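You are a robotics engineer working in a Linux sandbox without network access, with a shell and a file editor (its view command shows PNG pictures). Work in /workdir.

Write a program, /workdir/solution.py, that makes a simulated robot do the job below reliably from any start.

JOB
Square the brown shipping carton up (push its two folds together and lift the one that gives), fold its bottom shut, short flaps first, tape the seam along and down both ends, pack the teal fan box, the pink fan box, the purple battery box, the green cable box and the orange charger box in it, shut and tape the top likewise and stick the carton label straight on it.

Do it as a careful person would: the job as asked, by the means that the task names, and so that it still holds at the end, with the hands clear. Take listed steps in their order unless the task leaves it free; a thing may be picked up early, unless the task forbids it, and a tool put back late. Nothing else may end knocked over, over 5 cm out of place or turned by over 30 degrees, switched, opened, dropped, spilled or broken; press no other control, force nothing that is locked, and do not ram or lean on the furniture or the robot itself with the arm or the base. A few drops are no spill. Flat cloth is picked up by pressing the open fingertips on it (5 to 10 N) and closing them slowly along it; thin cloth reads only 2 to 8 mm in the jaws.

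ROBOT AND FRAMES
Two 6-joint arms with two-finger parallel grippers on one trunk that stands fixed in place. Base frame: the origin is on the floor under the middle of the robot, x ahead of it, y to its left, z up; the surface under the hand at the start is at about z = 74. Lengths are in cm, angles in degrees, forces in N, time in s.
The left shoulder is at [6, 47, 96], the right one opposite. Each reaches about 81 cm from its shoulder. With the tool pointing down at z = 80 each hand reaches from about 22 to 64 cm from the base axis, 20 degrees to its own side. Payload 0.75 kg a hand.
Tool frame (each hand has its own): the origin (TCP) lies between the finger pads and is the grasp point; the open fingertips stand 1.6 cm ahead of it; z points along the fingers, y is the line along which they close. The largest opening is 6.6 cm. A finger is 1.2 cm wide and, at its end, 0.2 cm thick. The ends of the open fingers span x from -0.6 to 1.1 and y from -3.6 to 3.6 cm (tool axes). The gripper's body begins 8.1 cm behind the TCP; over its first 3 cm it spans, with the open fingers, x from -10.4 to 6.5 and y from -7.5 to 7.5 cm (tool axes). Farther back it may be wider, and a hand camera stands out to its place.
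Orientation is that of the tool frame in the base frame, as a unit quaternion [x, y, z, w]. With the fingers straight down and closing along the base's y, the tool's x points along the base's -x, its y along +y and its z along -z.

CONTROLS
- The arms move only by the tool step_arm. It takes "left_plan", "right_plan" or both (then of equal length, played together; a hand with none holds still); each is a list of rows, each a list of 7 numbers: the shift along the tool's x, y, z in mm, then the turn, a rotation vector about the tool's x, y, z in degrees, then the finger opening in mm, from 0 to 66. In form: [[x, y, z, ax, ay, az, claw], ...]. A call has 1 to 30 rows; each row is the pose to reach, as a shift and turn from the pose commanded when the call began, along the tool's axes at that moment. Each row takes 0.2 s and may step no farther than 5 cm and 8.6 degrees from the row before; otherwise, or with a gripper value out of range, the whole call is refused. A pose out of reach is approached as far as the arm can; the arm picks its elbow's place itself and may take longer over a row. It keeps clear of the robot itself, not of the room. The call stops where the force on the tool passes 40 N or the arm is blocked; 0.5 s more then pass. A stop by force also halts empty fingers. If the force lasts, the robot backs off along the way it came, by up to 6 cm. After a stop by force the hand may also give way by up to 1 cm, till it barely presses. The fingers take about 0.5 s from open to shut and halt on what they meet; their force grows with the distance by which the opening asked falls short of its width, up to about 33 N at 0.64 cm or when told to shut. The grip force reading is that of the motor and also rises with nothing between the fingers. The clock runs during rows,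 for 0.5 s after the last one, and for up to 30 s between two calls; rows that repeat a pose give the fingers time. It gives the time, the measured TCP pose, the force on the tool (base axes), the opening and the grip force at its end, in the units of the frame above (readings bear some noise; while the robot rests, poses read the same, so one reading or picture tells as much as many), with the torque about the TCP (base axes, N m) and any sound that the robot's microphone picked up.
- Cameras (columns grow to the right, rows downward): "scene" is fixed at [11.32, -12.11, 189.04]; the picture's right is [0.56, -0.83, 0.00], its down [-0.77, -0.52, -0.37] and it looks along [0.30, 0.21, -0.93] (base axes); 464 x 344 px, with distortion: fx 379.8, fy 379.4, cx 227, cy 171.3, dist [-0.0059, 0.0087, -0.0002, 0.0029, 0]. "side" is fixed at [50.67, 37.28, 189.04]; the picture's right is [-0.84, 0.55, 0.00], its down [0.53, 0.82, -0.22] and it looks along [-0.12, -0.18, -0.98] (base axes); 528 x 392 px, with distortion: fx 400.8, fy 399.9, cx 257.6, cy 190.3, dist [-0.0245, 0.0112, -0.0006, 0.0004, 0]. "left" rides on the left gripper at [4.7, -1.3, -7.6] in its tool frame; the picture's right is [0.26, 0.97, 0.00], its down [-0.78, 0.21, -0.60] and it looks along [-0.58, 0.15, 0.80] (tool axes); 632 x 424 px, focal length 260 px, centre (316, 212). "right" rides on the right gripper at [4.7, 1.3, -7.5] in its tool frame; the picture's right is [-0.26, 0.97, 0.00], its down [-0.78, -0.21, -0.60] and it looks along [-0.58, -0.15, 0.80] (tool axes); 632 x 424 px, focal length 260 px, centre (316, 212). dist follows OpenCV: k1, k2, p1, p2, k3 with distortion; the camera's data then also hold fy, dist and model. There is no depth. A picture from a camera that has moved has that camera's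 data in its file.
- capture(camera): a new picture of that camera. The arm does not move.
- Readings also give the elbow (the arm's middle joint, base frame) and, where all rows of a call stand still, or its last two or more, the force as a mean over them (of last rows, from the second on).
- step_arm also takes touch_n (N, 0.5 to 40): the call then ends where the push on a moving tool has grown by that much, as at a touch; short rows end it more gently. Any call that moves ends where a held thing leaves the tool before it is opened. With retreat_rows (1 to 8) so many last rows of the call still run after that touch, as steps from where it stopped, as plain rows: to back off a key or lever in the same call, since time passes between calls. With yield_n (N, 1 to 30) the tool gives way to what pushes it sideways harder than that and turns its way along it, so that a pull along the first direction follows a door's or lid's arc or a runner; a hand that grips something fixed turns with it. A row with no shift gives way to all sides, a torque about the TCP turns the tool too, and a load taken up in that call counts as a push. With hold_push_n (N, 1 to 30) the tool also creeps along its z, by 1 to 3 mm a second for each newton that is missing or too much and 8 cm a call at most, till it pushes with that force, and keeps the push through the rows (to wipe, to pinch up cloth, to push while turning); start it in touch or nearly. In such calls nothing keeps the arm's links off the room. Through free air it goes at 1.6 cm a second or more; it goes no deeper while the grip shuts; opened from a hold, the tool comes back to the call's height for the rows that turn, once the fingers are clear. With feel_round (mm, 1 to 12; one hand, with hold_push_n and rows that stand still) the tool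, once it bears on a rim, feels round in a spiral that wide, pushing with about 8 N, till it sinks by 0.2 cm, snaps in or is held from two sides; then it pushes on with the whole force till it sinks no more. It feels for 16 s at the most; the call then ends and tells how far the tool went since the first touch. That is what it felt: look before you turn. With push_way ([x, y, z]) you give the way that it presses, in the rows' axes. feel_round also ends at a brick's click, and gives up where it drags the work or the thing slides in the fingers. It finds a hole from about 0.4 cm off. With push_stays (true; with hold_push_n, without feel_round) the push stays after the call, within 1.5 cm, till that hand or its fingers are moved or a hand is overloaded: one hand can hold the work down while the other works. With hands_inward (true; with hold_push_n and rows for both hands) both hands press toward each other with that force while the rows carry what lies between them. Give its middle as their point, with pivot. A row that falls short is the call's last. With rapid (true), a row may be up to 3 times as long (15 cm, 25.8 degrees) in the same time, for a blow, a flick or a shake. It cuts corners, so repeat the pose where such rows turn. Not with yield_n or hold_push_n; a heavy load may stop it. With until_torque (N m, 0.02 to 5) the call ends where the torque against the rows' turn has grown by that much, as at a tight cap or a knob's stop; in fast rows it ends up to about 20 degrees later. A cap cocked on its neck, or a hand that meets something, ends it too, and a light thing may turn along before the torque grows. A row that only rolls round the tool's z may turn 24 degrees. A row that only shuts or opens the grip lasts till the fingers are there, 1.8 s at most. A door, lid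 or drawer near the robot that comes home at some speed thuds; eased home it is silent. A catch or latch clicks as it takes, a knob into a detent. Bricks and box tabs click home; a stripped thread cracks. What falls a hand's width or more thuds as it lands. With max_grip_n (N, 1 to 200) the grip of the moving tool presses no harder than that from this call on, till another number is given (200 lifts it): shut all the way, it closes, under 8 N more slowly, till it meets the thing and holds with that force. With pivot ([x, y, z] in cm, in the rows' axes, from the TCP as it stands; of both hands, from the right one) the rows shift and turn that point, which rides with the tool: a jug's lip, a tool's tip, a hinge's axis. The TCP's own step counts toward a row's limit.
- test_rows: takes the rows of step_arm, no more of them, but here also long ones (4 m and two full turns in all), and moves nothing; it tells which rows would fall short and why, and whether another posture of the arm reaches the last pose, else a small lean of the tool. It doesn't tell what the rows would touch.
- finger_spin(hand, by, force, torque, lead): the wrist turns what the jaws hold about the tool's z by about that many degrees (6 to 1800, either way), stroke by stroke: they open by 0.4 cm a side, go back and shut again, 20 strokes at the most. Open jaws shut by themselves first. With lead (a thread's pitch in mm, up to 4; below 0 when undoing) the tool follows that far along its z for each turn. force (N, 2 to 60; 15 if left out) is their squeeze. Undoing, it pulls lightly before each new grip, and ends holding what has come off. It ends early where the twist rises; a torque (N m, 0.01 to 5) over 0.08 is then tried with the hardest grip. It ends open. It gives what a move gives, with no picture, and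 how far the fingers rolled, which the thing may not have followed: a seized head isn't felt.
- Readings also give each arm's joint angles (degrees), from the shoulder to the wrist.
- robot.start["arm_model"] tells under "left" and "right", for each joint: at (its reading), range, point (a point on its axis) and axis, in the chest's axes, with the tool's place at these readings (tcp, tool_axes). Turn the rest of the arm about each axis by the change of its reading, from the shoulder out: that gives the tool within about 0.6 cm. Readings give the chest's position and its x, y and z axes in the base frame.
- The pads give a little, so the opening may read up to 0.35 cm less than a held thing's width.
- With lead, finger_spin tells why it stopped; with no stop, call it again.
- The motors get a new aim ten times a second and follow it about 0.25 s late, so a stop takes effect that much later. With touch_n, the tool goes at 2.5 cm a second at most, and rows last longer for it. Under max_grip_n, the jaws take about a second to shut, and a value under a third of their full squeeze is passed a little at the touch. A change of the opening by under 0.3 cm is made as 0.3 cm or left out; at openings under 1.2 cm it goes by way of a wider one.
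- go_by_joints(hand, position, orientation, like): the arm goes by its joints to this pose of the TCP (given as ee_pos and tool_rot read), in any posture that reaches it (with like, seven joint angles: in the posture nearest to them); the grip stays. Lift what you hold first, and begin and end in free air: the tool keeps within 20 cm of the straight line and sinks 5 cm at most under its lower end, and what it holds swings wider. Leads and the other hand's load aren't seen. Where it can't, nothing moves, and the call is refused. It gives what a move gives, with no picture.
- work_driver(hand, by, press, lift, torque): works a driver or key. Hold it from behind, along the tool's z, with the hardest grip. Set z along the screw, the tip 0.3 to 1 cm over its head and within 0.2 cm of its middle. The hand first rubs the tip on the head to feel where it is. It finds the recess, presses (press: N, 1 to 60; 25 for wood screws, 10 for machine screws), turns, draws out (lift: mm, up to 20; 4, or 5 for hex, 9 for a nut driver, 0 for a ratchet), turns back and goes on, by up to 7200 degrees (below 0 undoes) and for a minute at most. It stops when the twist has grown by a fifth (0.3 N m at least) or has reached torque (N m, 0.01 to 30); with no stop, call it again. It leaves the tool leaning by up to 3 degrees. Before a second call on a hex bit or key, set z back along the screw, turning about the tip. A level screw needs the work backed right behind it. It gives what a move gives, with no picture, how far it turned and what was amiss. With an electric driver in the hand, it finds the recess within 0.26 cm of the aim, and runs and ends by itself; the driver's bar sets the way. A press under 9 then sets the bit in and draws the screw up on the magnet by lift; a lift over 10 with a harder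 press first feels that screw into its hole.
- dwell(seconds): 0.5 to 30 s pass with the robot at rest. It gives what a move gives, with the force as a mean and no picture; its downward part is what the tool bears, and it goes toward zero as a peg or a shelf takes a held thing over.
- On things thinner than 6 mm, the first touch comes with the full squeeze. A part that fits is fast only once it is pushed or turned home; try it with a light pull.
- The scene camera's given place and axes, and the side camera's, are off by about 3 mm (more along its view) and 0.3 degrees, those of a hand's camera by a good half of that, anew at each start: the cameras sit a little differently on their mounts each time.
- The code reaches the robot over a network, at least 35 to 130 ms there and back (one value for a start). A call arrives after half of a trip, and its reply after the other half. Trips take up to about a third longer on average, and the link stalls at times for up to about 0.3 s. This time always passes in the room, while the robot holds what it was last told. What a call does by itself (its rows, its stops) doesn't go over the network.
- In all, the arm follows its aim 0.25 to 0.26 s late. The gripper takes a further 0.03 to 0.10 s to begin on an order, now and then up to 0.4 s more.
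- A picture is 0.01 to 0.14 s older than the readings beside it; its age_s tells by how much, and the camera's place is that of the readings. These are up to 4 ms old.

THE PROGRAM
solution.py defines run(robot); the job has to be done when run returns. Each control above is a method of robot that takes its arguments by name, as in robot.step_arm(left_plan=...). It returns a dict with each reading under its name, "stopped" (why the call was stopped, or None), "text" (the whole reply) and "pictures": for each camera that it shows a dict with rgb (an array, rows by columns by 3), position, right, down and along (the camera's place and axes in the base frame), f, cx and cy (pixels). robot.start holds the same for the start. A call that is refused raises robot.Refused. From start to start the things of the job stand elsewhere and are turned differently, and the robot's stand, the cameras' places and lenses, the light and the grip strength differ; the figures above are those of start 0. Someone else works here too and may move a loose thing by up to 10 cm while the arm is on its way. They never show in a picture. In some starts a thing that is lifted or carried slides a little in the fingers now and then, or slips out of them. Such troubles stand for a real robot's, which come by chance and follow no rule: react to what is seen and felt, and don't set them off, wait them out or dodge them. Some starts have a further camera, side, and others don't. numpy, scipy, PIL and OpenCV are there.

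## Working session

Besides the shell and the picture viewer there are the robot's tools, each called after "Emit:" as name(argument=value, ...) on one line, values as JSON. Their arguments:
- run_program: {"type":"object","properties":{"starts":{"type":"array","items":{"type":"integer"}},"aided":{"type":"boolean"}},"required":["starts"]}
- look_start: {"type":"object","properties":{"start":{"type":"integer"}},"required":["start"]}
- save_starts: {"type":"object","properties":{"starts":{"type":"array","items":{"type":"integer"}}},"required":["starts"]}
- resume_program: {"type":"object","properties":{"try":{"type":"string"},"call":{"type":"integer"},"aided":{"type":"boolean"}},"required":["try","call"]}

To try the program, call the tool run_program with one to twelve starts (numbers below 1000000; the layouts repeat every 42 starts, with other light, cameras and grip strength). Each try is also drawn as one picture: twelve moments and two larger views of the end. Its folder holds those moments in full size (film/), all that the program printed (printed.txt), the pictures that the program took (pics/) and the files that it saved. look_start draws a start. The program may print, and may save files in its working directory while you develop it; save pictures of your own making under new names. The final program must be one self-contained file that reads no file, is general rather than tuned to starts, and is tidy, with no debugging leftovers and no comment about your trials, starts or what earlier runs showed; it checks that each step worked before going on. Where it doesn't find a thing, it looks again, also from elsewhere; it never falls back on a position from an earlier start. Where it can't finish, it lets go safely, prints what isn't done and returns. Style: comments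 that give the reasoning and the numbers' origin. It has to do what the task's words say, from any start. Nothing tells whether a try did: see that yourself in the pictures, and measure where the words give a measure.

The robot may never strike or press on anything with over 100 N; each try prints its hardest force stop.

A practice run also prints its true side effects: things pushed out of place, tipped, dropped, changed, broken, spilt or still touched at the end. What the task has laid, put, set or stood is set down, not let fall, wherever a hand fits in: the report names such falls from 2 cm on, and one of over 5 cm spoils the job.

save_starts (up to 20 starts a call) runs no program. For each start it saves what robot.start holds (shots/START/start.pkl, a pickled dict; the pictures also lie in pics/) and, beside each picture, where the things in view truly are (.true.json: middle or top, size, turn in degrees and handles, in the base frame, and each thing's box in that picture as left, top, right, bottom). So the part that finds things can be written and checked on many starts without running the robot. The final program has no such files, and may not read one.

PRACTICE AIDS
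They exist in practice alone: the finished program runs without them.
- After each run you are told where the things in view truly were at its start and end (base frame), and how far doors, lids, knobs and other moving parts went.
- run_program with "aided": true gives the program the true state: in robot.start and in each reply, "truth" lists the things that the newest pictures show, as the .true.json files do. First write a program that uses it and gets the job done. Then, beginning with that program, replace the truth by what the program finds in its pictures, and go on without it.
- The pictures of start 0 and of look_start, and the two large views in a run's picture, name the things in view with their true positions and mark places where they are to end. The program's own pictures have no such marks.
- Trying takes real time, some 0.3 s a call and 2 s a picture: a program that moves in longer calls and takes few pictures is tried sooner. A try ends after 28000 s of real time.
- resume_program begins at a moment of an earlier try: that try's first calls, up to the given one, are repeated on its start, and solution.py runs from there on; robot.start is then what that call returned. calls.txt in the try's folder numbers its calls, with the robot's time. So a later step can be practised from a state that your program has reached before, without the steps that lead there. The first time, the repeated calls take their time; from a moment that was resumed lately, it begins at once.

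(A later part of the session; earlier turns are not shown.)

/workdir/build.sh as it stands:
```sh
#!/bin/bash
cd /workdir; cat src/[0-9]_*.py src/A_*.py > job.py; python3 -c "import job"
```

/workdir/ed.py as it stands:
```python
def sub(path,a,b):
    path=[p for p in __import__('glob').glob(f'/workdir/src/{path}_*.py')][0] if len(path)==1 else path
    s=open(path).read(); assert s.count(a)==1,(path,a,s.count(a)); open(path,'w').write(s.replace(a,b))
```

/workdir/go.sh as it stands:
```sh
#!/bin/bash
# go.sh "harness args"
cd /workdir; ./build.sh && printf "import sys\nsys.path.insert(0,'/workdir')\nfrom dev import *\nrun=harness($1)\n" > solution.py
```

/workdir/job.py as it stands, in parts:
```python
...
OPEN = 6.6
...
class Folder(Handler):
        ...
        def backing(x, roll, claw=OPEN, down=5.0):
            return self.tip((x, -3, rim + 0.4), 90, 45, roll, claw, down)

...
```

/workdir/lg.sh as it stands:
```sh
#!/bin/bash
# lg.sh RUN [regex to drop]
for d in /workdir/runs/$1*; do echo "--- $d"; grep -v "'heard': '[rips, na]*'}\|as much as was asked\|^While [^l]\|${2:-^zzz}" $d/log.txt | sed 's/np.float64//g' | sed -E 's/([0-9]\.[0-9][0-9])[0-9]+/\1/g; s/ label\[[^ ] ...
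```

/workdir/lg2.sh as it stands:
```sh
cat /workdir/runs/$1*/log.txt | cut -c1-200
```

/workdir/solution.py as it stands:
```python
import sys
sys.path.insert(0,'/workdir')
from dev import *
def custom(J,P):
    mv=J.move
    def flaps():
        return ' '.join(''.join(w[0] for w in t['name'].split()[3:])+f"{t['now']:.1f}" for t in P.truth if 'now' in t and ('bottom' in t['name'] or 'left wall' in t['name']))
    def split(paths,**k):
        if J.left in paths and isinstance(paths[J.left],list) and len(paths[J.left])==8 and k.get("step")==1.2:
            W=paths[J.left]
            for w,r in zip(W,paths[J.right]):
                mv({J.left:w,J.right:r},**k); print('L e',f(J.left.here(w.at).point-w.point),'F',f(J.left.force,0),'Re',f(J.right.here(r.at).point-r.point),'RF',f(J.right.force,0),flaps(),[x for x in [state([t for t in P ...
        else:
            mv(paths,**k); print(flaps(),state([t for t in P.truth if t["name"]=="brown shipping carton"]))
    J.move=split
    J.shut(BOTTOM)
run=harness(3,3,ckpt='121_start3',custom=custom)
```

Emit:
resume_program(try="121_start3", call=141, aided=true)

```text
start 3: the program ran to its end; ended at 272 s after 21 calls; force stops 0; side effects: set carton back bottom is still touched; set carton front bottom is still touched; picture: runs/128_start3/film.png
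truly, at the start (base frame, cm): brown shipping carton middle [39.0, 14.0, 74.2], turned -90.0 degrees; teal fan box middle [59.2, 22.4, 77.3], turned -95.0 degrees; brown shipping carton inside top [34.5, 14.0, 83.3], turned -90.0 degrees; pink fan box middle [53.4, 41.7, 77.3], turned 150.0 degrees; purple battery box middle [41.0, 29.9, 75.2], turned -6.0 degrees; green cable box middle [33.9, 44.5, 75.2], turned -178.0 degrees; orange charger box middle [29.6, 54.5, 75.7], turned 30.0 degrees; carton label middle [49.5, -39.0, 81.5], turned -90.0 degrees; brown shipping carton back bottom flap middle [29.4, -4.0, 75.2], turned to 0.0 degrees (shut 90.0, open 0.0); brown shipping carton right bottom flap middle [29.8, -7.5, 74.5], turned to -0.0 degrees (shut 90.0, open 0.0); brown shipping carton back wall middle [39.0, -4.0, 75.2], turned to 178.0 degrees (shut 90.0, open 0.0); brown shipping carton left bottom flap middle [29.8, 17.5, 74.9], turned to 0.0 degrees (shut 90.0, open 0.0); brown shipping carton left wall middle [39.0, 17.5, 74.9], turned to 2.0 degrees (shut 90.0, open 0.0); brown shipping carton front bottom flap middle [29.4, 14.0, 74.2], turned to 0.0 degrees (shut 90.0, open 0.0); brown shipping carton back top flap middle [48.6, -4.0, 75.2], turned to 0.0 degrees (shut 90.0, open 0.0); brown shipping carton left top flap middle [48.2, 17.5, 74.9], turned to 0.0 degrees (shut 90.0, open 0.0)
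truly, at the end (base frame, cm): brown shipping carton middle [26.2, 3.9, 88.1], turned -87.0 degrees; teal fan box middle [59.2, 22.4, 77.3], turned -95.0 degrees; brown shipping carton inside top [35.4, 4.4, 92.6], turned -87.0 degrees; pink fan box middle [53.4, 41.7, 77.3], turned 150.0 degrees; purple battery box middle [40.7, 30.2, 75.2], turned -9.0 degrees; green cable box middle [33.9, 44.5, 75.2], turned -178.0 degrees; orange charger box middle [29.6, 54.5, 75.7], turned 30.0 degrees; carton label middle [49.5, -39.0, 81.5], turned -90.0 degrees; brown shipping carton left bottom flap middle [34.9, 12.4, 92.8], turned to 90.0 degrees (shut 90.0, open 0.0); brown shipping carton front bottom flap middle [30.8, 4.2, 93.2], turned to 90.3 degrees (shut 90.0, open 0.0); brown shipping carton left wall middle [34.8, 16.9, 88.1], turned to 89.2 degrees (shut 90.0, open 0.0); brown shipping carton back bottom flap middle [40.0, 4.4, 93.2], turned to 90.3 degrees (shut 90.0, open 0.0); brown shipping carton right bottom flap middle [35.8, -3.8, 92.8], turned to 90.0 degrees (shut 90.0, open 0.0); brown shipping carton back wall middle [44.6, 4.6, 88.1], turned to 90.8 degrees (shut 90.0, open 0.0); brown shipping carton left top flap middle [34.8, 16.9, 78.9], turned to -0.0 degrees (shut 90.0, open 0.0); brown shipping carton right wall middle [36.0, -8.4, 88.1], turned to 89.2 degrees (shut 90.0, open 0.0)
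truly, parts that move: brown shipping carton back bottom flap turns from 90 (shut) to 0 (open) degrees: 0 at the start, -1.4 to 90.3 on the way, 90.3 at the end; brown shipping carton right bottom flap turns from 90 (shut) to 0 (open) degrees: -0 at the start, -0.4 to 110.2 on the way, 90 at the end; brown shipping carton back wall turns from 90 (shut) to 0 (open) degrees: 178 at the start, 90.8 to 178 on the way, 90.8 at the end; brown shipping carton left bottom flap turns from 90 (shut) to 0 (open) degrees: 0 at the start, 0 to 109.5 on the way, 90 at the end; brown shipping carton left wall turns from 90 (shut) to 0 (open) degrees: 2 at the start, 2 to 89.2 on the way, 89.2 at the end; brown shipping carton front bottom flap turns from 90 (shut) to 0 (open) degrees: 0 at the start, 0 to 90.3 on the way, 90.3 at the end; brown shipping carton back top flap turns from 90 (shut) to 0 (open) degrees: 0 at the start, 0 to 0 on the way, 0 at the end; brown shipping carton left top flap turns from 90 (shut) to 0 (open) degrees: 0 at the start, 0 to 0 on the way, -0 at the end
```

```bash
cd /workdir && ./lg2.sh 128 | tail -13
```

```text
rbf91.1 lbf109.4 lw87.8 fbf90.1 bbf-1.4 C[25.5 3.9 88.1]-88/90
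rbf90.0 lbf109.4 lw87.9 fbf90.3 bbf-1.4 C[25.4 3.9 88.1]-88/90
lbf109.4 fbf90.3 lw87.8 rbf90.0 bbf-1.4 C[25.5 3.9 88.1]-88/90
bbf-1.4 fbf90.3 rbf90.0 lbf90.0 C[26.0 3.9 88.1]-87/90
L e 0.4 0.1 -0.5 F 8 -6 1 Re -0.6 0.4 0.4 RF -4 -2 17 bbf2.0 fbf90.3 rbf90.0 lbf90.0 C[26.0 3.9 88.1]-87/90
L e 0.7 0.3 -0.5 F 14 -7 0 Re -0.5 0.5 0.4 RF -8 -4 17 bbf15.3 fbf90.3 rbf90.0 lbf90.0 lw87.9 C[26.0 3.9 88.1]-87/90
L e 0.7 0.4 -0.2 F 12 -6 0 Re -0.5 0.5 0.4 RF -9 -7 18 bbf31.8 fbf90.3 rbf90.0 lbf90.0 lw87.9 C[26.0 3.9 88.1]-87/90
L e 0.5 0.3 0.0 F 10 -3 3 Re -0.5 0.5 0.4 RF -7 -8 19 fbf90.3 bbf46.4 rbf90.0 lbf90.0 lw87.9 C[26.0 3.9 88.1]-87/90
L e 0.4 0.2 0.1 F 9 -4 3 Re -0.5 0.5 0.4 RF -6 -6 18 fbf90.3 bbf61.0 rbf90.0 lbf90.0 lw87.9 C[26.0 3.9 88.1]-87/90
L e -0.4 -0.5 0.4 F 5 -6 4 Re -0.5 0.5 0.4 RF -5 -5 18 fbf90.3 lbf90.0 bbf74.1 rbf90.0 lw87.9 C[26.1 3.9 88.1]-87/90
L e -0.3 -0.7 0.6 F 3 -6 4 Re -0.4 0.5 0.4 RF -3 -2 16 lbf90.0 fbf90.3 rbf90.0 bbf85.7 lw89.1 C[26.2 3.9 88.1]-87/90
L e -0.6 -1.2 0.5 F 0 -6 14 Re -0.4 0.5 0.4 RF -1 -1 16 lbf90.0 fbf90.3 rbf90.0 bbf90.3 lw89.2 C[26.2 3.9 88.1]-87/90
lbf90.0 fbf90.3 lw89.2 bbf90.3 rbf90.0 C[26.2 3.9 88.1]-87/90
```

```bash
cd /workdir && python3 - <<'EOF'
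from ed import sub
sub('6','''[*(backing(-4.4, 10, claw) for claw in (0, 1.6, 3.2, 4.8, OPEN)), backing(-4.4, -22),
                           backing(-3.3, -22, down=12)]''','''[*(backing(-4.8, 10, claw) for claw in (0, 1.6, 3.2, 4.8, OPEN)), backing(-4.8, -22),
                           backing(-3.9, -22, down=12)]''')
sub('6','backing(-4, 0, down=0)','backing(-4.5, 0, down=0)')
EOF
./go.sh "0,18,names=('label',),log=(7,18)" && N=1 timeout 500 python3 dry.py 0 4 17 28 30 2>&1 | tail -12
```

```text
hands-asked r twist_to:1226 5 30:-0.1 28:0.1 17:0.3 0:0.4 4:0.4
teal l prise:1029 1 0:-0.0
teal l prise:1030 1 0:0.0
teal l prise:1033 2 0:-0.3 17:0.4
teal l prise:1035 2 0:-0.3 17:0.4
teal l prise:1038 2 0:-0.2 17:0.4
teal l open_up:1051 1 0:0.1
teal l open_up:1056 2 0:-0.0 17:0.4
wall l approach:85<pick:1585 1 0:-0.5
wall l pick:1589 2 30:-0.7 0:-0.4
wall l pick:1591 2 30:-1.2 0:-0.1
wall l lift:1574<pack:93 2 30:-1.2 0:-0.1
```

Emit:
run_program(starts=[4,5,6,7,8,9], aided=true)

```text
start 4: the program ran to its end; ended at 276 s after 188 calls; force stops 1, the hardest at 40 N; side effects: set gun is still touched; picture: runs/129_start4/film.png
truly, at the start (base frame, cm): brown shipping carton middle [34.0, 14.0, 74.2], turned -90.0 degrees; teal fan box middle [43.0, 33.5, 77.3], turned 0.0 degrees; brown shipping carton inside top [29.5, 14.0, 83.3], turned -90.0 degrees; pink fan box middle [48.8, 48.7, 77.3], turned 158.0 degrees; purple battery box middle [31.7, 55.0, 75.2], turned -158.0 degrees; green cable box middle [22.7, 35.8, 75.2], turned 164.0 degrees; orange charger box middle [22.9, 45.2, 75.7], turned -108.0 degrees; carton label middle [44.5, -39.0, 81.5], turned -90.0 degrees; brown shipping carton back wall middle [34.0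, -4.0, 75.2], turned to 178.0 degrees (shut 90.0, open 0.0); brown shipping carton back top flap middle [43.6, -4.0, 75.2], turned to 0.0 degrees (shut 90.0, open 0.0); brown shipping carton right wall middle [34.0, -7.5, 74.5], turned to 2.0 degrees (shut 90.0, open 0.0); brown shipping carton back bottom flap middle [24.4, -4.0, 75.2], turned to 0.0 degrees (shut 90.0, open 0.0); brown shipping carton front top flap middle [43.6, 14.0, 74.2], turned to 0.0 degrees (shut 90.0, open 0.0); brown shipping carton left wall middle [34.0, 17.5, 74.9], turned to 2.0 degrees (shut 90.0, open 0.0); brown shipping carton front bottom flap middle [24.4, 14.0, 74.2], turned to 0.0 degrees (shut 90.0, open 0.0); brown shipping carton left top flap middle [43.2, 17.5, 74.9], turned to 0.0 degrees (shut 90.0, open 0.0)
truly, at the end (base frame, cm): brown shipping carton middle [25.4, 6.5, 88.1], turned -86.0 degrees; teal fan box middle [43.2, 33.4, 77.3], turned 1.0 degrees; brown shipping carton inside top [34.6, 7.2, 92.6], turned -86.0 degrees; pink fan box middle [48.8, 48.7, 77.3], turned 158.0 degrees; purple battery box middle [31.7, 55.0, 75.2], turned -158.0 degrees; green cable box middle [22.7, 35.8, 75.2], turned 164.0 degrees; orange charger box middle [22.9, 45.2, 75.7], turned -108.0 degrees; carton label middle [44.5, -39.0, 81.5], turned -90.0 degrees; brown shipping carton left bottom flap middle [34.1, 15.6, 92.8], turned to 90.0 degrees (shut 90.0, open 0.0); brown shipping carton left wall middle [33.6, 20.2, 88.1], turned to 92.0 degrees (shut 90.0, open 0.0); brown shipping carton front bottom flap middle [30.0, 6.9, 93.2], turned to 90.2 degrees (shut 90.0, open 0.0); brown shipping carton right bottom flap middle [35.0, -0.6, 92.8], turned to 90.0 degrees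 (shut 90.0, open 0.0); brown shipping carton right wall middle [35.5, -5.1, 88.1], turned to 92.0 degrees (shut 90.0, open 0.0); brown shipping carton back bottom flap middle [39.1, 8.2, 93.2], turned to 90.2 degrees (shut 90.0, open 0.0); brown shipping carton left top flap middle [33.6, 20.2, 78.9], turned to -0.0 degrees (shut 90.0, open 0.0); red tape gun middle [30.3, -31.6, 79.9], turned 23.0 degrees
truly, parts that move: brown shipping carton back wall turns from 90 (shut) to 0 (open) degrees: 178 at the start, 45 to 178 on the way, 88 at the end; brown shipping carton back top flap turns from 90 (shut) to 0 (open) degrees: 0 at the start, 0 to 0 on the way, 0 at the end; brown shipping carton right wall turns from 90 (shut) to 0 (open) degrees: 2 at the start, 2 to 135 on the way, 92 at the end; brown shipping carton back bottom flap turns from 90 (shut) to 0 (open) degrees: 0 at the start, -0.8 to 90.3 on the way, 90.2 at the end; brown shipping carton front top flap turns from 90 (shut) to 0 (open) degrees: 0 at the start, -3.9 to 10.4 on the way, 2.1 at the end; brown shipping carton left wall turns from 90 (shut) to 0 (open) degrees: 2 at the start, 2 to 135 on the way, 92 at the end; brown shipping carton front bottom flap turns from 90 (shut) to 0 (open) degrees: 0 at the start, 0 to 90.3 on the way, 90.2 at the end; brown shipping carton left top flap turns from 90 (shut) to 0 (open) degrees: 0 at the start, 0 to 0 on the way, -0 at the end

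start 5: the program ran to its end; ended at 559 s after 372 calls; force stops 0; side effects: none; picture: runs/129_start5/film.png
truly, at the start (base frame, cm): brown shipping carton middle [39.0, 14.0, 74.2], turned -90.0 degrees; teal fan box middle [55.5, 41.6, 77.3], turned -13.0 degrees; brown shipping carton inside top [34.5, 14.0, 83.3], turned -90.0 degrees; pink fan box middle [33.2, 44.3, 77.3], turned 2.0 degrees; purple battery box middle [51.7, 30.7, 75.2], turned 22.0 degrees; green cable box middle [28.0, 53.7, 75.2], turned 99.0 degrees; orange charger box middle [45.2, 53.6, 75.7], turned -165.0 degrees; carton label middle [49.5, -39.0, 81.5], turned -90.0 degrees; brown shipping carton back wall middle [39.0, -4.0, 75.2], turned to 178.0 degrees (shut 90.0, open 0.0); brown shipping carton back bottom flap middle [29.4, -4.0, 75.2], turned to 0.0 degrees (shut 90.0, open 0.0); brown shipping carton right wall middle [39.0, -7.5, 74.5], turned to 2.0 degrees (shut 90.0, open 0.0); brown shipping carton right bottom flap middle [29.8, -7.5, 74.5], turned to -0.0 degrees (shut 90.0, open 0.0); brown shipping carton back top flap middle [48.6, -4.0, 75.2], turned to 0.0 degrees (shut 90.0, open 0.0); brown shipping carton front bottom flap middle [29.4, 14.0, 74.2], turned to 0.0 degrees (shut 90.0, open 0.0); brown shipping carton left wall middle [39.0, 17.5, 74.9], turned to 2.0 degrees (shut 90.0, open 0.0); brown shipping carton left bottom flap middle [29.8, 17.5, 74.9], turned to 0.0 degrees (shut 90.0, open 0.0)
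truly, at the end (base frame, cm): brown shipping carton middle [30.1, 3.1, 79.2], turned 92.0 degrees; teal fan box middle [45.4, 3.8, 78.0], turned -88.0 degrees; pink fan box middle [33.3, 2.9, 78.0], turned -88.0 degrees; purple battery box middle [44.0, 2.9, 82.5], turned -1.0 degrees; green cable box middle [34.2, 2.6, 82.5], turned -178.0 degrees; orange charger box middle [39.2, 9.1, 76.4], turned 92.0 degrees; carton label middle [49.5, -39.0, 81.5], turned -90.0 degrees; brown shipping carton right top flap middle [38.9, 15.9, 88.5], turned to 1.5 degrees (shut 90.0, open 0.0); brown shipping carton left top flap middle [39.8, -9.2, 88.5], turned to 1.5 degrees (shut 90.0, open 0.0); brown shipping carton front top flap middle [29.9, 3.0, 88.9], turned to -3.3 degrees (shut 90.0, open 0.0); brown shipping carton right wall middle [38.9, 16.0, 79.2], turned to 90.5 degrees (shut 90.0, open 0.0); brown shipping carton left wall middle [39.8, -9.4, 79.2], turned to 90.5 degrees (shut 90.0, open 0.0); red tape gun middle [40.0, -25.5, 76.9], turned 11.0 degrees; brown shipping carton back top flap middle [48.2, 3.6, 88.9], turned to 3.6 degrees (shut 90.0, open 0.0); brown shipping carton left bottom flap middle [39.7, -4.8, 74.5], turned to 89.7 degrees (shut 90.0, open 0.0); brown shipping carton right bottom flap middle [39.0, 11.4, 74.5], turned to 89.7 degrees (shut 90.0, open 0.0)
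truly, parts that move: brown shipping carton back wall turns from 90 (shut) to 0 (open) degrees: 178 at the start, 45 to 178 on the way, 89.5 at the end; brown shipping carton back bottom flap turns from 90 (shut) to 0 (open) degrees: 0 at the start, -1.2 to 90.3 on the way, 90 at the end; brown shipping carton right wall turns from 90 (shut) to 0 (open) degrees: 2 at the start, 2 to 135 on the way, 90.5 at the end; brown shipping carton right bottom flap turns from 90 (shut) to 0 (open) degrees: -0 at the start, -1.4 to 110.3 on the way, 89.7 at the end; brown shipping carton back top flap turns from 90 (shut) to 0 (open) degrees: 0 at the start, 0 to 17.7 on the way, 3.6 at the end; brown shipping carton front bottom flap turns from 90 (shut) to 0 (open) degrees: 0 at the start, 0 to 90.3 on the way, 90 at the end; brown shipping carton left wall turns from 90 (shut) to 0 (open) degrees: 2 at the start, 2 to 135 on the way, 90.5 at the end; brown shipping carton left bottom flap turns from 90 (shut) to 0 (open) degrees: 0 at the start, -0.9 to 109.8 on the way, 89.7 at the end

start 6: the program ran to its end; ended at 808 s after 517 calls; force stops 3, the hardest at 46 N; side effects: none; picture: runs/129_start6/film.png
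truly, at the start (base frame, cm): teal fan box middle [47.0, 40.0, 77.3], turned 23.0 degrees; brown shipping carton inside top [22.9, 17.2, 83.3], turned -81.0 degrees; pink fan box middle [47.2, 53.6, 77.3], turned -178.0 degrees; purple battery box middle [26.1, 36.9, 75.2], turned 5.0 degrees; green cable box middle [30.6, 43.8, 75.2], turned -12.0 degrees; orange charger box middle [31.7, 52.7, 75.7], turned 23.0 degrees; carton label middle [40.7, -39.2, 81.5], turned -80.0 degrees; brown shipping carton back wall middle [30.0, 0.1, 75.2], turned to 178.0 degrees (shut 90.0, open 0.0); brown shipping carton right wall middle [30.5, -3.4, 74.5], turned to 2.0 degrees (shut 90.0, open 0.0); brown shipping carton back bottom flap middle [20.5, -1.3, 75.2], turned to 0.0 degrees (shut 90.0, open 0.0); brown shipping carton back top flap middle [39.5, 1.5, 75.2], turned to 0.0 degrees (shut 90.0, open 0.0); brown shipping carton right bottom flap middle [21.4, -4.8, 74.5], turned to -0.0 degrees (shut 90.0, open 0.0); brown shipping carton front bottom flap middle [17.8, 16.4, 74.2], turned to 0.0 degrees (shut 90.0, open 0.0); brown shipping carton left wall middle [26.8, 21.4, 74.9], turned to 2.0 degrees (shut 90.0, open 0.0); brown shipping carton front top flap middle [36.8, 19.3, 74.2], turned to 0.0 degrees (shut 90.0, open 0.0); brown shipping carton left bottom flap middle [17.6, 20.0, 74.9], turned to 0.0 degrees (shut 90.0, open 0.0)
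truly, at the end (base frame, cm): brown shipping carton middle [36.1, -3.6, 79.2], turned 127.0 degrees; carton label middle [40.7, -39.2, 81.5], turned -80.0 degrees; brown shipping carton right top flap middle [38.6, 8.2, 83.9], turned to 90.0 degrees (shut 90.0, open 0.0); brown shipping carton front top flap middle [39.7, -0.8, 84.3], turned to 90.2 degrees (shut 90.0, open 0.0); brown shipping carton right wall middle [36.0, 12.0, 79.2], turned to 91.1 degrees (shut 90.0, open 0.0); brown shipping carton left top flap middle [48.5, -4.7, 83.9], turned to 90.0 degrees (shut 90.0, open 0.0); red tape gun middle [41.2, -23.1, 76.9], turned 0.0 degrees; brown shipping carton back top flap middle [47.4, 4.4, 84.3], turned to 90.2 degrees (shut 90.0, open 0.0); brown shipping carton left wall middle [51.1, -8.4, 79.2], turned to 91.1 degrees (shut 90.0, open 0.0); label feeder middle [43.3, -38.7, 77.7], turned -80.0 degrees; brown shipping carton back wall middle [51.0, 7.1, 79.2], turned to 88.9 degrees (shut 90.0, open 0.0)
truly, parts that move: brown shipping carton back wall turns from 90 (shut) to 0 (open) degrees: 178 at the start, 45.1 to 178 on the way, 88.9 at the end; brown shipping carton right wall turns from 90 (shut) to 0 (open) degrees: 2 at the start, 2 to 134.9 on the way, 91.1 at the end; brown shipping carton back bottom flap turns from 90 (shut) to 0 (open) degrees: 0 at the start, -2.5 to 90.3 on the way, 90 at the end; brown shipping carton back top flap turns from 90 (shut) to 0 (open) degrees: 0 at the start, -1.4 to 90.3 on the way, 90.2 at the end; brown shipping carton right bottom flap turns from 90 (shut) to 0 (open) degrees: -0 at the start, -1.5 to 110.4 on the way, 89.7 at the end; brown shipping carton front bottom flap turns from 90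 (shut) to 0 (open) degrees: 0 at the start, -0.9 to 90.3 on the way, 90 at the end; brown shipping carton left wall turns from 90 (shut) to 0 (open) degrees: 2 at the start, 2 to 134.9 on the way, 91.1 at the end; brown shipping carton front top flap turns from 90 (shut) to 0 (open) degrees: 0 at the start, -0.2 to 90.3 on the way, 90.2 at the end

start 7: the program ran to its end; ended at 446 s after 288 calls; force stops 0; side effects: none; picture: runs/129_start7/film.png
truly, at the start (base frame, cm): brown shipping carton middle [41.4, 12.4, 74.2], turned -86.0 degrees; teal fan box middle [52.4, 32.3, 77.3], turned -166.0 degrees; brown shipping carton inside top [37.0, 12.1, 83.3], turned -86.0 degrees; pink fan box middle [55.6, 47.8, 77.3], turned 38.0 degrees; purple battery box middle [26.2, 32.5, 75.2], turned -29.0 degrees; green cable box middle [27.1, 44.6, 75.2], turned 77.0 degrees; orange charger box middle [38.2, 51.6, 75.7], turned -105.0 degrees; carton label middle [51.1, -40.2, 81.5], turned -101.0 degrees; brown shipping carton front bottom flap middle [31.8, 11.7, 74.2], turned to 0.0 degrees (shut 90.0, open 0.0); brown shipping carton back bottom flap middle [33.2, -6.2, 75.2], turned to 0.0 degrees (shut 90.0, open 0.0); brown shipping carton left bottom flap middle [31.9, 15.2, 74.9], turned to 0.0 degrees (shut 90.0, open 0.0); brown shipping carton right bottom flap middle [33.9, -9.7, 74.5], turned to -0.0 degrees (shut 90.0, open 0.0); brown shipping carton back wall middle [42.8, -5.5, 75.2], turned to 178.0 degrees (shut 90.0, open 0.0); brown shipping carton left wall middle [41.1, 15.9, 74.9], turned to 2.0 degrees (shut 90.0, open 0.0); brown shipping carton front top flap middle [51.0, 13.2, 74.2], turned to 0.0 degrees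 (shut 90.0, open 0.0); brown shipping carton left top flap middle [50.4, 16.7, 74.9], turned to 0.0 degrees (shut 90.0, open 0.0)
truly, at the end (base frame, cm): brown shipping carton middle [24.7, 23.4, 88.1], turned -90.0 degrees; teal fan box middle [52.7, 32.5, 77.3], turned -167.0 degrees; brown shipping carton inside top [33.9, 23.5, 92.6], turned -90.0 degrees; pink fan box middle [55.6, 47.8, 77.3], turned 38.0 degrees; purple battery box middle [26.5, 38.0, 75.2], turned 0.0 degrees; green cable box middle [27.1, 44.6, 75.2], turned 77.0 degrees; orange charger box middle [38.2, 51.6, 75.7], turned -105.0 degrees; carton label middle [51.1, -40.2, 81.5], turned -101.0 degrees; brown shipping carton front bottom flap middle [28.0, 23.4, 96.3], turned to 47.2 degrees (shut 90.0, open 0.0); brown shipping carton back bottom flap middle [39.7, 23.5, 96.3], turned to 46.7 degrees (shut 90.0, open 0.0); brown shipping carton left bottom flap middle [33.8, 31.6, 93.0], turned to 87.2 degrees (shut 90.0, open 0.0); brown shipping carton right bottom flap middle [33.9, 15.3, 93.0], turned to 87.2 degrees (shut 90.0, open 0.0); brown shipping carton left wall middle [33.8, 36.1, 88.1], turned to 89.9 degrees (shut 90.0, open 0.0); brown shipping carton back wall middle [43.0, 23.5, 88.1], turned to 90.1 degrees (shut 90.0, open 0.0); brown shipping carton right wall middle [34.0, 10.8, 88.1], turned to 89.9 degrees (shut 90.0, open 0.0); brown shipping carton front top flap middle [24.7, 23.4, 78.5], turned to 0.8 degrees (shut 90.0, open 0.0)
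truly, parts that move: brown shipping carton front bottom flap turns from 90 (shut) to 0 (open) degrees: 0 at the start, 0 to 90.3 on the way, 47.2 at the end; brown shipping carton back bottom flap turns from 90 (shut) to 0 (open) degrees: 0 at the start, -1.4 to 90.3 on the way, 46.7 at the end; brown shipping carton left bottom flap turns from 90 (shut) to 0 (open) degrees: 0 at the start, 0 to 110.1 on the way, 87.2 at the end; brown shipping carton right bottom flap turns from 90 (shut) to 0 (open) degrees: -0 at the start, -0 to 110.7 on the way, 87.2 at the end; brown shipping carton back wall turns from 90 (shut) to 0 (open) degrees: 178 at the start, 45.2 to 178 on the way, 90.1 at the end; brown shipping carton left wall turns from 90 (shut) to 0 (open) degrees: 2 at the start, 2 to 134.8 on the way, 89.9 at the end; brown shipping carton front top flap turns from 90 (shut) to 0 (open) degrees: 0 at the start, -1.4 to 10.2 on the way, 0.8 at the end; brown shipping carton left top flap turns from 90 (shut) to 0 (open) degrees: 0 at the start, 0 to 0 on the way, 0 at the end

start 8: the program ran to its end; ended at 861 s after 554 calls; force stops 0; side effects: none; picture: runs/129_start8/film.png
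truly, at the start (base frame, cm): brown shipping carton middle [39.0, 14.0, 74.2], turned -90.0 degrees; teal fan box middle [48.9, 31.2, 77.3], turned 173.0 degrees; brown shipping carton inside top [34.5, 14.0, 83.3], turned -90.0 degrees; pink fan box middle [55.5, 46.9, 77.3], turned 16.0 degrees; purple battery box middle [39.0, 47.5, 75.2], turned -7.0 degrees; green cable box middle [31.0, 39.2, 75.2], turned -3.0 degrees; orange charger box middle [29.8, 54.0, 75.7], turned -93.0 degrees; carton label middle [49.5, -39.0, 81.5], turned -90.0 degrees; brown shipping carton back bottom flap middle [29.4, -4.0, 75.2], turned to 0.0 degrees (shut 90.0, open 0.0); brown shipping carton front bottom flap middle [29.4, 14.0, 74.2], turned to 0.0 degrees (shut 90.0, open 0.0); brown shipping carton right bottom flap middle [29.8, -7.5, 74.5], turned to -0.0 degrees (shut 90.0, open 0.0); brown shipping carton back wall middle [39.0, -4.0, 75.2], turned to 178.0 degrees (shut 90.0, open 0.0); brown shipping carton left bottom flap middle [29.8, 17.5, 74.9], turned to 0.0 degrees (shut 90.0, open 0.0); brown shipping carton right wall middle [39.0, -7.5, 74.5], turned to 2.0 degrees (shut 90.0, open 0.0); brown shipping carton left wall middle [39.0, 17.5, 74.9], turned to 2.0 degrees (shut 90.0, open 0.0); brown shipping carton back top flap middle [48.6, -4.0, 75.2], turned to 0.0 degrees (shut 90.0, open 0.0)
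truly, at the end (base frame, cm): brown shipping carton middle [31.4, 24.8, 79.2], turned 83.0 degrees; teal fan box middle [46.5, 22.8, 78.0], turned 83.0 degrees; purple battery box middle [45.2, 22.0, 82.5], turned -7.0 degrees; carton label middle [49.5, -39.0, 81.5], turned -90.0 degrees; brown shipping carton front top flap middle [35.0, 24.3, 87.0], turned to 53.2 degrees (shut 90.0, open 0.0); brown shipping carton right top flap middle [41.3, 31.5, 84.0], turned to 89.0 degrees (shut 90.0, open 0.0); brown shipping carton back top flap middle [46.5, 22.4, 87.7], turned to 42.1 degrees (shut 90.0, open 0.0); brown shipping carton left top flap middle [39.7, 15.3, 84.0], turned to 88.7 degrees (shut 90.0, open 0.0); brown shipping carton right wall middle [42.0, 36.0, 79.2], turned to 91.9 degrees (shut 90.0, open 0.0); red tape gun middle [36.7, -0.3, 82.7], turned -83.0 degrees; brown shipping carton left wall middle [39.0, 10.8, 79.2], turned to 91.9 degrees (shut 90.0, open 0.0); brown shipping carton back wall middle [49.5, 22.0, 79.2], turned to 88.1 degrees (shut 90.0, open 0.0); brown shipping carton back bottom flap middle [45.0, 22.5, 74.2], turned to 90.0 degrees (shut 90.0, open 0.0); label feeder middle [52.1, -39.0, 77.7], turned -90.0 degrees
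truly, parts that move: brown shipping carton back bottom flap turns from 90 (shut) to 0 (open) degrees: 0 at the start, -0.2 to 90.3 on the way, 90 at the end; brown shipping carton front bottom flap turns from 90 (shut) to 0 (open) degrees: 0 at the start, 0 to 90.3 on the way, 90 at the end; brown shipping carton right bottom flap turns from 90 (shut) to 0 (open) degrees: -0 at the start, -0.1 to 110.6 on the way, 89.8 at the end; brown shipping carton back wall turns from 90 (shut) to 0 (open) degrees: 178 at the start, 45 to 178 on the way, 88.1 at the end; brown shipping carton left bottom flap turns from 90 (shut) to 0 (open) degrees: 0 at the start, -0.1 to 109.6 on the way, 89.8 at the end; brown shipping carton right wall turns from 90 (shut) to 0 (open) degrees: 2 at the start, 2 to 135 on the way, 91.9 at the end; brown shipping carton left wall turns from 90 (shut) to 0 (open) degrees: 2 at the start, 2 to 135 on the way, 91.9 at the end; brown shipping carton back top flap turns from 90 (shut) to 0 (open) degrees: 0 at the start, -1.1 to 90.3 on the way, 42.1 at the end

start 9: the program ran to its end; ended at 501 s after 305 calls; force stops 1, the hardest at 41 N; side effects: none; picture: runs/129_start9/film.png
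truly, at the start (base frame, cm): brown shipping carton middle [41.5, 10.3, 74.2], turned -113.0 degrees; teal fan box middle [49.7, 35.2, 77.3], turned 0.0 degrees; brown shipping carton inside top [37.4, 12.0, 83.3], turned -113.0 degrees; pink fan box middle [44.0, 43.9, 77.3], turned 7.0 degrees; purple battery box middle [27.2, 49.2, 75.2], turned -102.0 degrees; green cable box middle [32.3, 30.3, 75.2], turned -36.0 degrees; orange charger box middle [50.3, 54.1, 75.7], turned -92.0 degrees; carton label middle [50.3, -41.0, 81.5], turned -77.0 degrees; brown shipping carton back wall middle [34.6, -6.3, 75.2], turned to 178.0 degrees (shut 90.0, open 0.0); brown shipping carton back bottom flap middle [25.7, -2.6, 75.2], turned to 0.0 degrees (shut 90.0, open 0.0); brown shipping carton right wall middle [33.2, -9.6, 74.5], turned to 2.0 degrees (shut 90.0, open 0.0); brown shipping carton back top flap middle [43.5, -10.0, 75.2], turned to 0.0 degrees (shut 90.0, open 0.0); brown shipping carton right bottom flap middle [24.7, -6.0, 74.5], turned to -0.0 degrees (shut 90.0, open 0.0); brown shipping carton right top flap middle [41.8, -13.1, 74.5], turned to -0.0 degrees (shut 90.0, open 0.0); brown shipping carton front bottom flap middle [32.6, 14.0, 74.2], turned to 0.0 degrees (shut 90.0, open 0.0); brown shipping carton left wall middle [42.8, 13.5, 74.9], turned to 2.0 degrees (shut 90.0, open 0.0)
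truly, at the end (base frame, cm): brown shipping carton middle [28.3, 3.3, 79.2], turned 94.0 degrees; teal fan box middle [49.9, 35.1, 77.3], turned 1.0 degrees; brown shipping carton inside top [37.5, 3.9, 74.8], turned 94.0 degrees; pink fan box middle [44.0, 43.9, 77.3], turned 7.0 degrees; purple battery box middle [27.2, 49.2, 75.2], turned -102.0 degrees; green cable box middle [33.0, 34.5, 75.2], turned -10.0 degrees; orange charger box middle [50.3, 54.1, 75.7], turned -92.0 degrees; carton label middle [50.3, -41.0, 81.5], turned -77.0 degrees; brown shipping carton right top flap middle [36.6, 16.4, 88.5], turned to 1.1 degrees (shut 90.0, open 0.0); brown shipping carton left top flap middle [38.3, -8.9, 88.5], turned to -0.6 degrees (shut 90.0, open 0.0); brown shipping carton front top flap middle [28.2, 3.3, 88.9], turned to -1.3 degrees (shut 90.0, open 0.0); brown shipping carton right wall middle [36.7, 16.5, 79.2], turned to 90.4 degrees (shut 90.0, open 0.0); brown shipping carton left wall middle [38.3, -8.8, 79.2], turned to 90.4 degrees (shut 90.0, open 0.0); brown shipping carton back top flap middle [46.6, 4.4, 88.9], turned to 0.5 degrees (shut 90.0, open 0.0); brown shipping carton right bottom flap middle [36.9, 11.9, 74.6], turned to 89.8 degrees (shut 90.0, open 0.0); brown shipping carton left bottom flap middle [38.1, -4.2, 74.6], turned to 89.8 degrees (shut 90.0, open 0.0)
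truly, parts that move: brown shipping carton back wall turns from 90 (shut) to 0 (open) degrees: 178 at the start, 45 to 178 on the way, 89.6 at the end; brown shipping carton back bottom flap turns from 90 (shut) to 0 (open) degrees: 0 at the start, -1.5 to 90.3 on the way, 89.9 at the end; brown shipping carton right wall turns from 90 (shut) to 0 (open) degrees: 2 at the start, 2 to 135 on the way, 90.4 at the end; brown shipping carton back top flap turns from 90 (shut) to 0 (open) degrees: 0 at the start, 0 to 11.6 on the way, 0.5 at the end; brown shipping carton right bottom flap turns from 90 (shut) to 0 (open) degrees: -0 at the start, -0.8 to 110.8 on the way, 89.8 at the end; brown shipping carton right top flap turns from 90 (shut) to 0 (open) degrees: -0 at the start, -1.4 to 1.1 on the way, 1.1 at the end; brown shipping carton front bottom flap turns from 90 (shut) to 0 (open) degrees: 0 at the start, 0 to 90.3 on the way, 90.1 at the end; brown shipping carton left wall turns from 90 (shut) to 0 (open) degrees: 2 at the start, 2 to 135 on the way, 90.4 at the end
```

```bash
cd /workdir; W=230 ./lg.sh 129 "^approach\|^grip\|^#\|^apart\|^level\|^roomiest\|^tube\|^== \(0\|1\|2\|9\|10\|11\|12\) "
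```

```text
--- /workdir/runs/129_start4
== 3 88 t=168 carton 34.1 4.3 0 | C[24.6 4.5 88.2]-86/90
aim [0.3 0.5 0.6 0.6]
strip ['rip, rip', 'rip, rip, rip'] ['rip', '', 'snap']
   ! 116 {'stopped in row 6 (right hand)': 'F 40 N (the readings'} [('34.7 12.9 95.3', '-2 3 4'), ('33.3 -28.3 92.7', '-1 0 1')]
FAILED in 4 call 120 Trouble('the arm was stopped: stopped in row 6 (right hand): the force on the tool passed  C[25.9 6.0 88.1]-85/90 ftf4 ['<lambda>:1782', 'first_strip:1482', 'tape_right_end:1469', 'return_gun:1396', 'put_gun:1
   ! 125 {'stopped in row 3 (right hand)': 'the held thing left the tool; the commanded pose is now the '} [('34.6 16.9 101.3', '-0 1 -0'), ('31.3 -28.9 95.2', '-0 1 -1')]
While letting go, the arm was stopped: stopped in row 3 (right hand): the held thing left the tool; the commanded pose is now the measured one.
FAILED in 4 call 150 Trouble('the tape gun is nowhere to be seen') C[25.4 6.5 88.1]-86/90 ['<lambda>:1782', 'first_strip:1482', 'tape_right_end:1466', 'take_gun:1366', 'approach:933', 'seek_gun:861', 'seek:849']
FAILED in 4 call 181 Trouble('the tape gun is nowhere to be seen') C[25.4 6.5 88.1]-86/90 ['<lambda>:1782', 'first_strip:1482', 'tape_right_end:1466', 'take_gun:1366', 'approach:933', 'seek_gun:861', 'seek:849']
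GAVE UP
--- /workdir/runs/129_start5
== 3 86 t=162 carton 33.7 3.9 0 | C[25.6 4.4 88.2]-85/90
aim [-0.1  0.6  1.1  0.6]
aim [1.1 0.6 1.2 0.6]
strip ['rip', 'rip, rip, rip'] ['rip', '', 'ripsnap']
== 4 128 t=221 carton 35.7 7.1 8 | C[27.4 5.5 88.1]-81/90
== 5 155 t=258 carton 32.1 4.1 -0 | C[41.9 4.1 88.1]90/90
aim [ 0.1  0.5 -0.2  0.1]
strip ['rip', 'rip, rip, rip'] ['rip', '', 'snap']
== 6 192 t=318 carton 32.2 7.3 -0 | C[42.0 7.4 88.1]90/90
== 7 205 t=339 carton 37.8 4.1 -0 | C[38.0 4.2 74.3]90/2 btf6
== 8 218 t=361 carton 38.6 3.8 1 | C[30.3 3.6 79.2]91/90 btf4 ftf-3
== 13 318 t=508 carton 38.6 3.9 1 | C[30.1 3.5 79.2]91/90 btf4 ftf-3
   ! 325 {'stopped in row 15 (left hand)': 'the arm was blocked (hand on something outside); the command'} [('43.0 17.6 86.6', '3 -1 -2'), ('43.4 -9.6 86.2', '2 2 -3')]
FAILED in 14 call 329 Trouble('the arm was stopped: stopped in row 15 (left hand): the arm was blocked (hand on  C[30.1 3.5 79.2]91/90 btf4 ['shut_top:1748', 'shut:1741', 'crease_short_flaps:1271', 'move:317']
   ! 343 {'stopped in row 15 (left hand)': 'the arm was blocked (hand on something outside); the command'} [('42.3 17.5 86.1', '4 -3 -3'), ('43.6 -9.8 86.1', '3 1 -2')]
FAILED in 14 call 347 Trouble('the arm was stopped: stopped in row 15 (left hand): the arm was blocked (hand on  C[30.2 3.3 79.2]92/90 btf4 ['shut_top:1748', 'shut:1741', 'crease_short_flaps:1271', 'move:317']
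   ! 361 {'stopped in row 14 (left hand)': 'the arm was blocked (hand on something outside); the command'} [('42.4 17.3 86.5', '3 -2 -3'), ('43.8 -9.9 86.4', '3 3 -3')]
FAILED in 14 call 365 Trouble('the arm was stopped: stopped in row 14 (left hand): the arm was blocked (hand on  C[30.1 3.1 79.2]92/90 btf4 ['shut_top:1748', 'shut:1741', 'crease_short_flaps:1271', 'move:317']
GAVE UP
--- /workdir/runs/129_start6
== 3 113 t=217 carton 37.8 4.0 -1 | C[28.2 4.3 88.1]-89/90
aim [-1.9  0.5  0.7  0.5]
aim [-0.3  0.5  0.6  0.7]
aim [0.5 0.5 0.6 0.7]
strip ['rip, rip', 'rip, rip'] ['rip', 'rip', 'snap']
== 4 161 t=280 carton 38.0 6.1 3 | C[28.8 5.2 88.1]-88/90
== 5 188 t=317 carton 34.6 4.3 -2 | C[44.1 3.9 88.1]88/90
aim [-2.8  0.5  0.3  0.3]
aim [0.1 0.5 0.3 0.3]
strip ['rip, rip', 'rip, rip, rip'] ['rip', '', 'snap']
== 6 230 t=380 carton 34.6 4.3 -2 | C[44.1 3.9 88.1]88/90
== 7 243 t=400 carton 37.3 4.2 -1 | C[37.4 4.1 74.2]89/0
== 8 256 t=423 carton 38.4 3.8 1 | C[29.3 3.5 79.2]91/90
== 13 358 t=576 carton 38.4 3.9 0 | C[29.1 3.6 79.2]91/90
   ! 370 {'stopped in row 5 (right hand)': 'F 46 N (the readings'} [('41.9 13.6 85.6', '2 -0 -3'), ('31.5 -6.4 89.5', '2 3 1')]
FAILED in 14 call 374 Trouble('the arm was stopped: stopped in row 5 (right hand): the force on the tool passed  C[29.4 -1.5 79.2]90/90 ftf7 ltf62 ['shut_top:1748', 'shut:1742', 'fold_long_flaps:1294', 'move:317']
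== 14 400 t=650 carton 38.6 -1.5 1 | C[29.3 -3.7 79.2]91/90 btf90 ftf90 ltf90 rtf90
aim [-2.2  0.5 -0.1  0.7]
aim [ 0.1  0.5 -0.1  0.7]
strip ['rip, rip', 'rip, rip'] ['', '', 'snap, ripsnap']
aim [-2.4  0.5  0.   0.7]
aim [0.1 0.5 0.  0.6]
strip ['rip, rip', 'rip, rip'] ['rip', 'snap, rip', 'snap']
== 15 475 t=757 carton 38.5 -3.5 1 | C[29.4 -3.5 79.2]91/90 btf90 ftf90 ltf90 rtf90
   ! 478 {'stopped in row 21 (right hand)': 'the arm was blocked (hand on something outside); the command'} [('32.6 14.2 83.9', '-4 3 0'), ('44.9 -10.9 82.2', '7 6 -2')]
FAILED in 16 call 482 Trouble('the arm was stopped: stopped in row 21 (right hand): the arm was blocked (hand on C[34.6 -1.2 79.2]126/90 btf90 ftf90 ltf90 rtf90 ['<lambda>:1790', 'turn_round:1235', 'twist_to:1226', 'go:1222', 'mov
   ! 492 {'stopped in row 2 (left hand)': 'F 46 N (the readings'} [('41.6 10.9 86.5', '1 -2 2'), ('36.1 -18.9 83.3', '1 2 -0')]
FAILED in 16 call 496 Trouble('the arm was stopped: stopped in row 2 (left hand): the force on the tool passed i C[35.3 -2.3 79.2]126/90 btf90 ftf90 ltf90 rtf90 ['<lambda>:1790', 'turn_round:1235', 'twist_to:1226', 'go:1222', 'mov
   ! 506 {'stopped in row 2 (left hand)': 'F 40 N (the readings'} [('41.7 10.8 86.5', '3 -3 3'), ('35.8 -19.3 82.9', '2 1 -1')]
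FAILED in 16 call 510 Trouble('the arm was stopped: stopped in row 2 (left hand): the force on the tool passed i C[36.1 -3.6 79.2]127/90 btf90 ftf90 ltf90 rtf90 ['<lambda>:1790', 'turn_round:1235', 'twist_to:1226', 'go:1222', 'mov
GAVE UP
--- /workdir/runs/129_start7
== 3 102 t=189 carton 33.4 3.5 -0 | C[23.7 3.5 88.1]-87/90
aim [-3.7  0.1  0.1  0.3]
FAILED in 4 call 121 Trouble('the tape gun sits askew in the hand') C[23.9 3.6 88.2]-87/90 ftf8 ['<lambda>:1782', 'first_strip:1482', 'tape_right_end:1467', 'aim_gun:1432']
aim [-4.   0.3  1.2  0.1]
aim [-1.   0.4  2.   0.1]
aim [-0.1  0.4  2.5  0.1]
aim [-4.   0.5  2.5  0.1]
aim [-0.4  0.5  0.5  0.1]
aim [0.4 0.5 0.7 0.1]
aim [-3.7  0.6  3.   0.1]
aim [-0.6  0.5  2.9  0.1]
aim [-4.   0.6  2.8  0.1]
aim [-0.6  0.5  2.8  0.1]
FAILED in 4 call 256 Trouble('the tape does not take') C[24.4 23.2 88.1]-91/90 bbf47 fbf47 lbf87 rbf87 ['<lambda>:1782', 'first_strip:1482', 'tape_right_end:1473']
FAILED in 4 call 280 Trouble('the right hand does not reach [33. 27. 98.]') C[24.4 23.2 88.1]-91/90 bbf47 fbf47 lbf87 rbf87 ['<lambda>:1782', 'first_strip:1482', 'tape_right_end:1467', 'aim_gun:1417', 'move:298', 'joints:216']
While letting go, the right hand does not reach [ 33.   1. 102.].
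   ! 285 {'heard': 'thud'}
GAVE UP
--- /workdir/runs/129_start8
== 3 102 t=191 carton 34.0 4.1 -0 | C[26.6 4.3 88.1]-86/90 ftf-3
aim [-1.6  0.6  1.3  0.4]
aim [0.5 0.6 1.4 0.3]
aim [0.6 0.6 1.4 0.3]
aim [0.9 0.6 1.4 0.3]
strip ['rip', 'rip, rip'] ['rip', 'rip', 'snap']
== 4 158 t=263 carton 36.3 6.7 6 | C[27.5 5.4 88.1]-84/90
== 5 185 t=300 carton 34.1 4.2 -2 | C[43.6 4.1 88.1]88/90
aim [-1.   0.5  0.3  0.2]
aim [0.3 0.5 0.3 0.2]
strip ['rip, rip', 'rip, rip, rip'] ['rip', '', 'snap']
== 6 225 t=364 carton 34.2 4.3 -2 | C[43.6 4.1 88.1]88/90
== 7 238 t=385 carton 39.6 4.5 -0 | C[39.8 4.7 74.2]90/0
== 8 251 t=408 carton 38.4 3.8 1 | C[29.4 4.0 79.2]91/90
== 13 353 t=553 carton 38.4 4.0 0 | C[29.2 4.2 79.2]91/90
== 14 372 t=599 carton 38.3 4.0 1 | C[29.3 4.5 79.2]92/90 btf90 ftf90 ltf90 rtf90
aim [0.8 0.6 0.  0.5]
aim [0.8 0.6 0.  0.5]
aim [0.8 0.6 0.  0.5]
aim [0.8 0.6 0.  0.5]
FAILED in 15 call 402 Trouble('the tape gun sits askew in the hand') C[29.6 5.0 79.2]92/90 btf90 ftf90 ltf90 rtf90 ['<lambda>:1789', 'first_strip:1482', 'tape_right_end:1467', 'aim_gun:1432']
aim [-1.9  0.6  2.9  0.1]
aim [-0.4  0.6  3.2  0.1]
aim [0.1 0.6 3.1 0.1]
aim [0.  0.5 3.4 0.1]
aim [-1.8  0.6  3.2  0.1]
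aim [-0.1  0.5  3.2  0.1]
FAILED in 15 call 523 Trouble('the tape does not take') C[31.5 24.5 79.2]84/90 btf47 ftf51 ltf89 rtf89 ['<lambda>:1789', 'first_strip:1482', 'tape_right_end:1473']
FAILED in 15 call 546 Trouble('the right hand does not reach [41. 26. 88.]') C[31.5 24.5 79.2]84/90 btf47 ftf51 ltf89 rtf89 ['<lambda>:1789', 'first_strip:1482', 'tape_right_end:1467', 'aim_gun:1417', 'move:298', 'joints:216']
While letting go, the right hand does not reach [38.  0. 96.].
   ! 551 {'heard': 'thud'}
GAVE UP
--- /workdir/runs/129_start9
== 3 133 t=244 carton 33.5 4.4 -0 | C[25.3 4.8 88.2]-87/90
aim [-0.7  0.4  0.5  0.6]
aim [-0.1  0.4  0.6  0.6]
strip ['rip, rip', 'rip, rip'] ['rip', '', 'snap']
== 4 175 t=304 carton 34.8 6.8 3 | C[25.9 6.2 88.1]-88/90
== 5 202 t=339 carton 40.2 4.3 -2 | C[49.5 3.9 88.1]88/90
aim [-3.1  0.5  0.   0.1]
aim [-0.1  0.5  0.   0.1]
strip ['rip', 'rip, rip, rip'] ['rip', '', 'snap']
== 6 245 t=403 carton 40.2 4.3 -2 | C[49.5 3.9 88.1]88/90
== 7 258 t=424 carton 33.9 4.1 -0 | C[30.5 3.9 76.1]90/23
   ! 264 {'stopped in row 3 (left hand)': 'F 41 N (the readings'} [('45.8 16.3 93.6', '0 2 4'), ('46.1 -9.2 94.0', '-6 -7 -3')]
FAILED in 8 call 268 Trouble('the arm was stopped: stopped in row 3 (left hand): the force on the tool passed i C[32.0 3.6 85.3]91/111 ['stand_upright:1204', 'stand_up:1159', 'go:1147', 'move:317']
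FAILED in 8 call 283 Trouble("the fingers missed the carton's flaps") C[28.3 3.3 79.2]94/90 ['stand_upright:1204', 'stand_up:1155']
FAILED in 8 call 298 Trouble("the fingers missed the carton's flaps") C[28.3 3.3 79.2]94/90 ['stand_upright:1204', 'stand_up:1155']
GAVE UP
```

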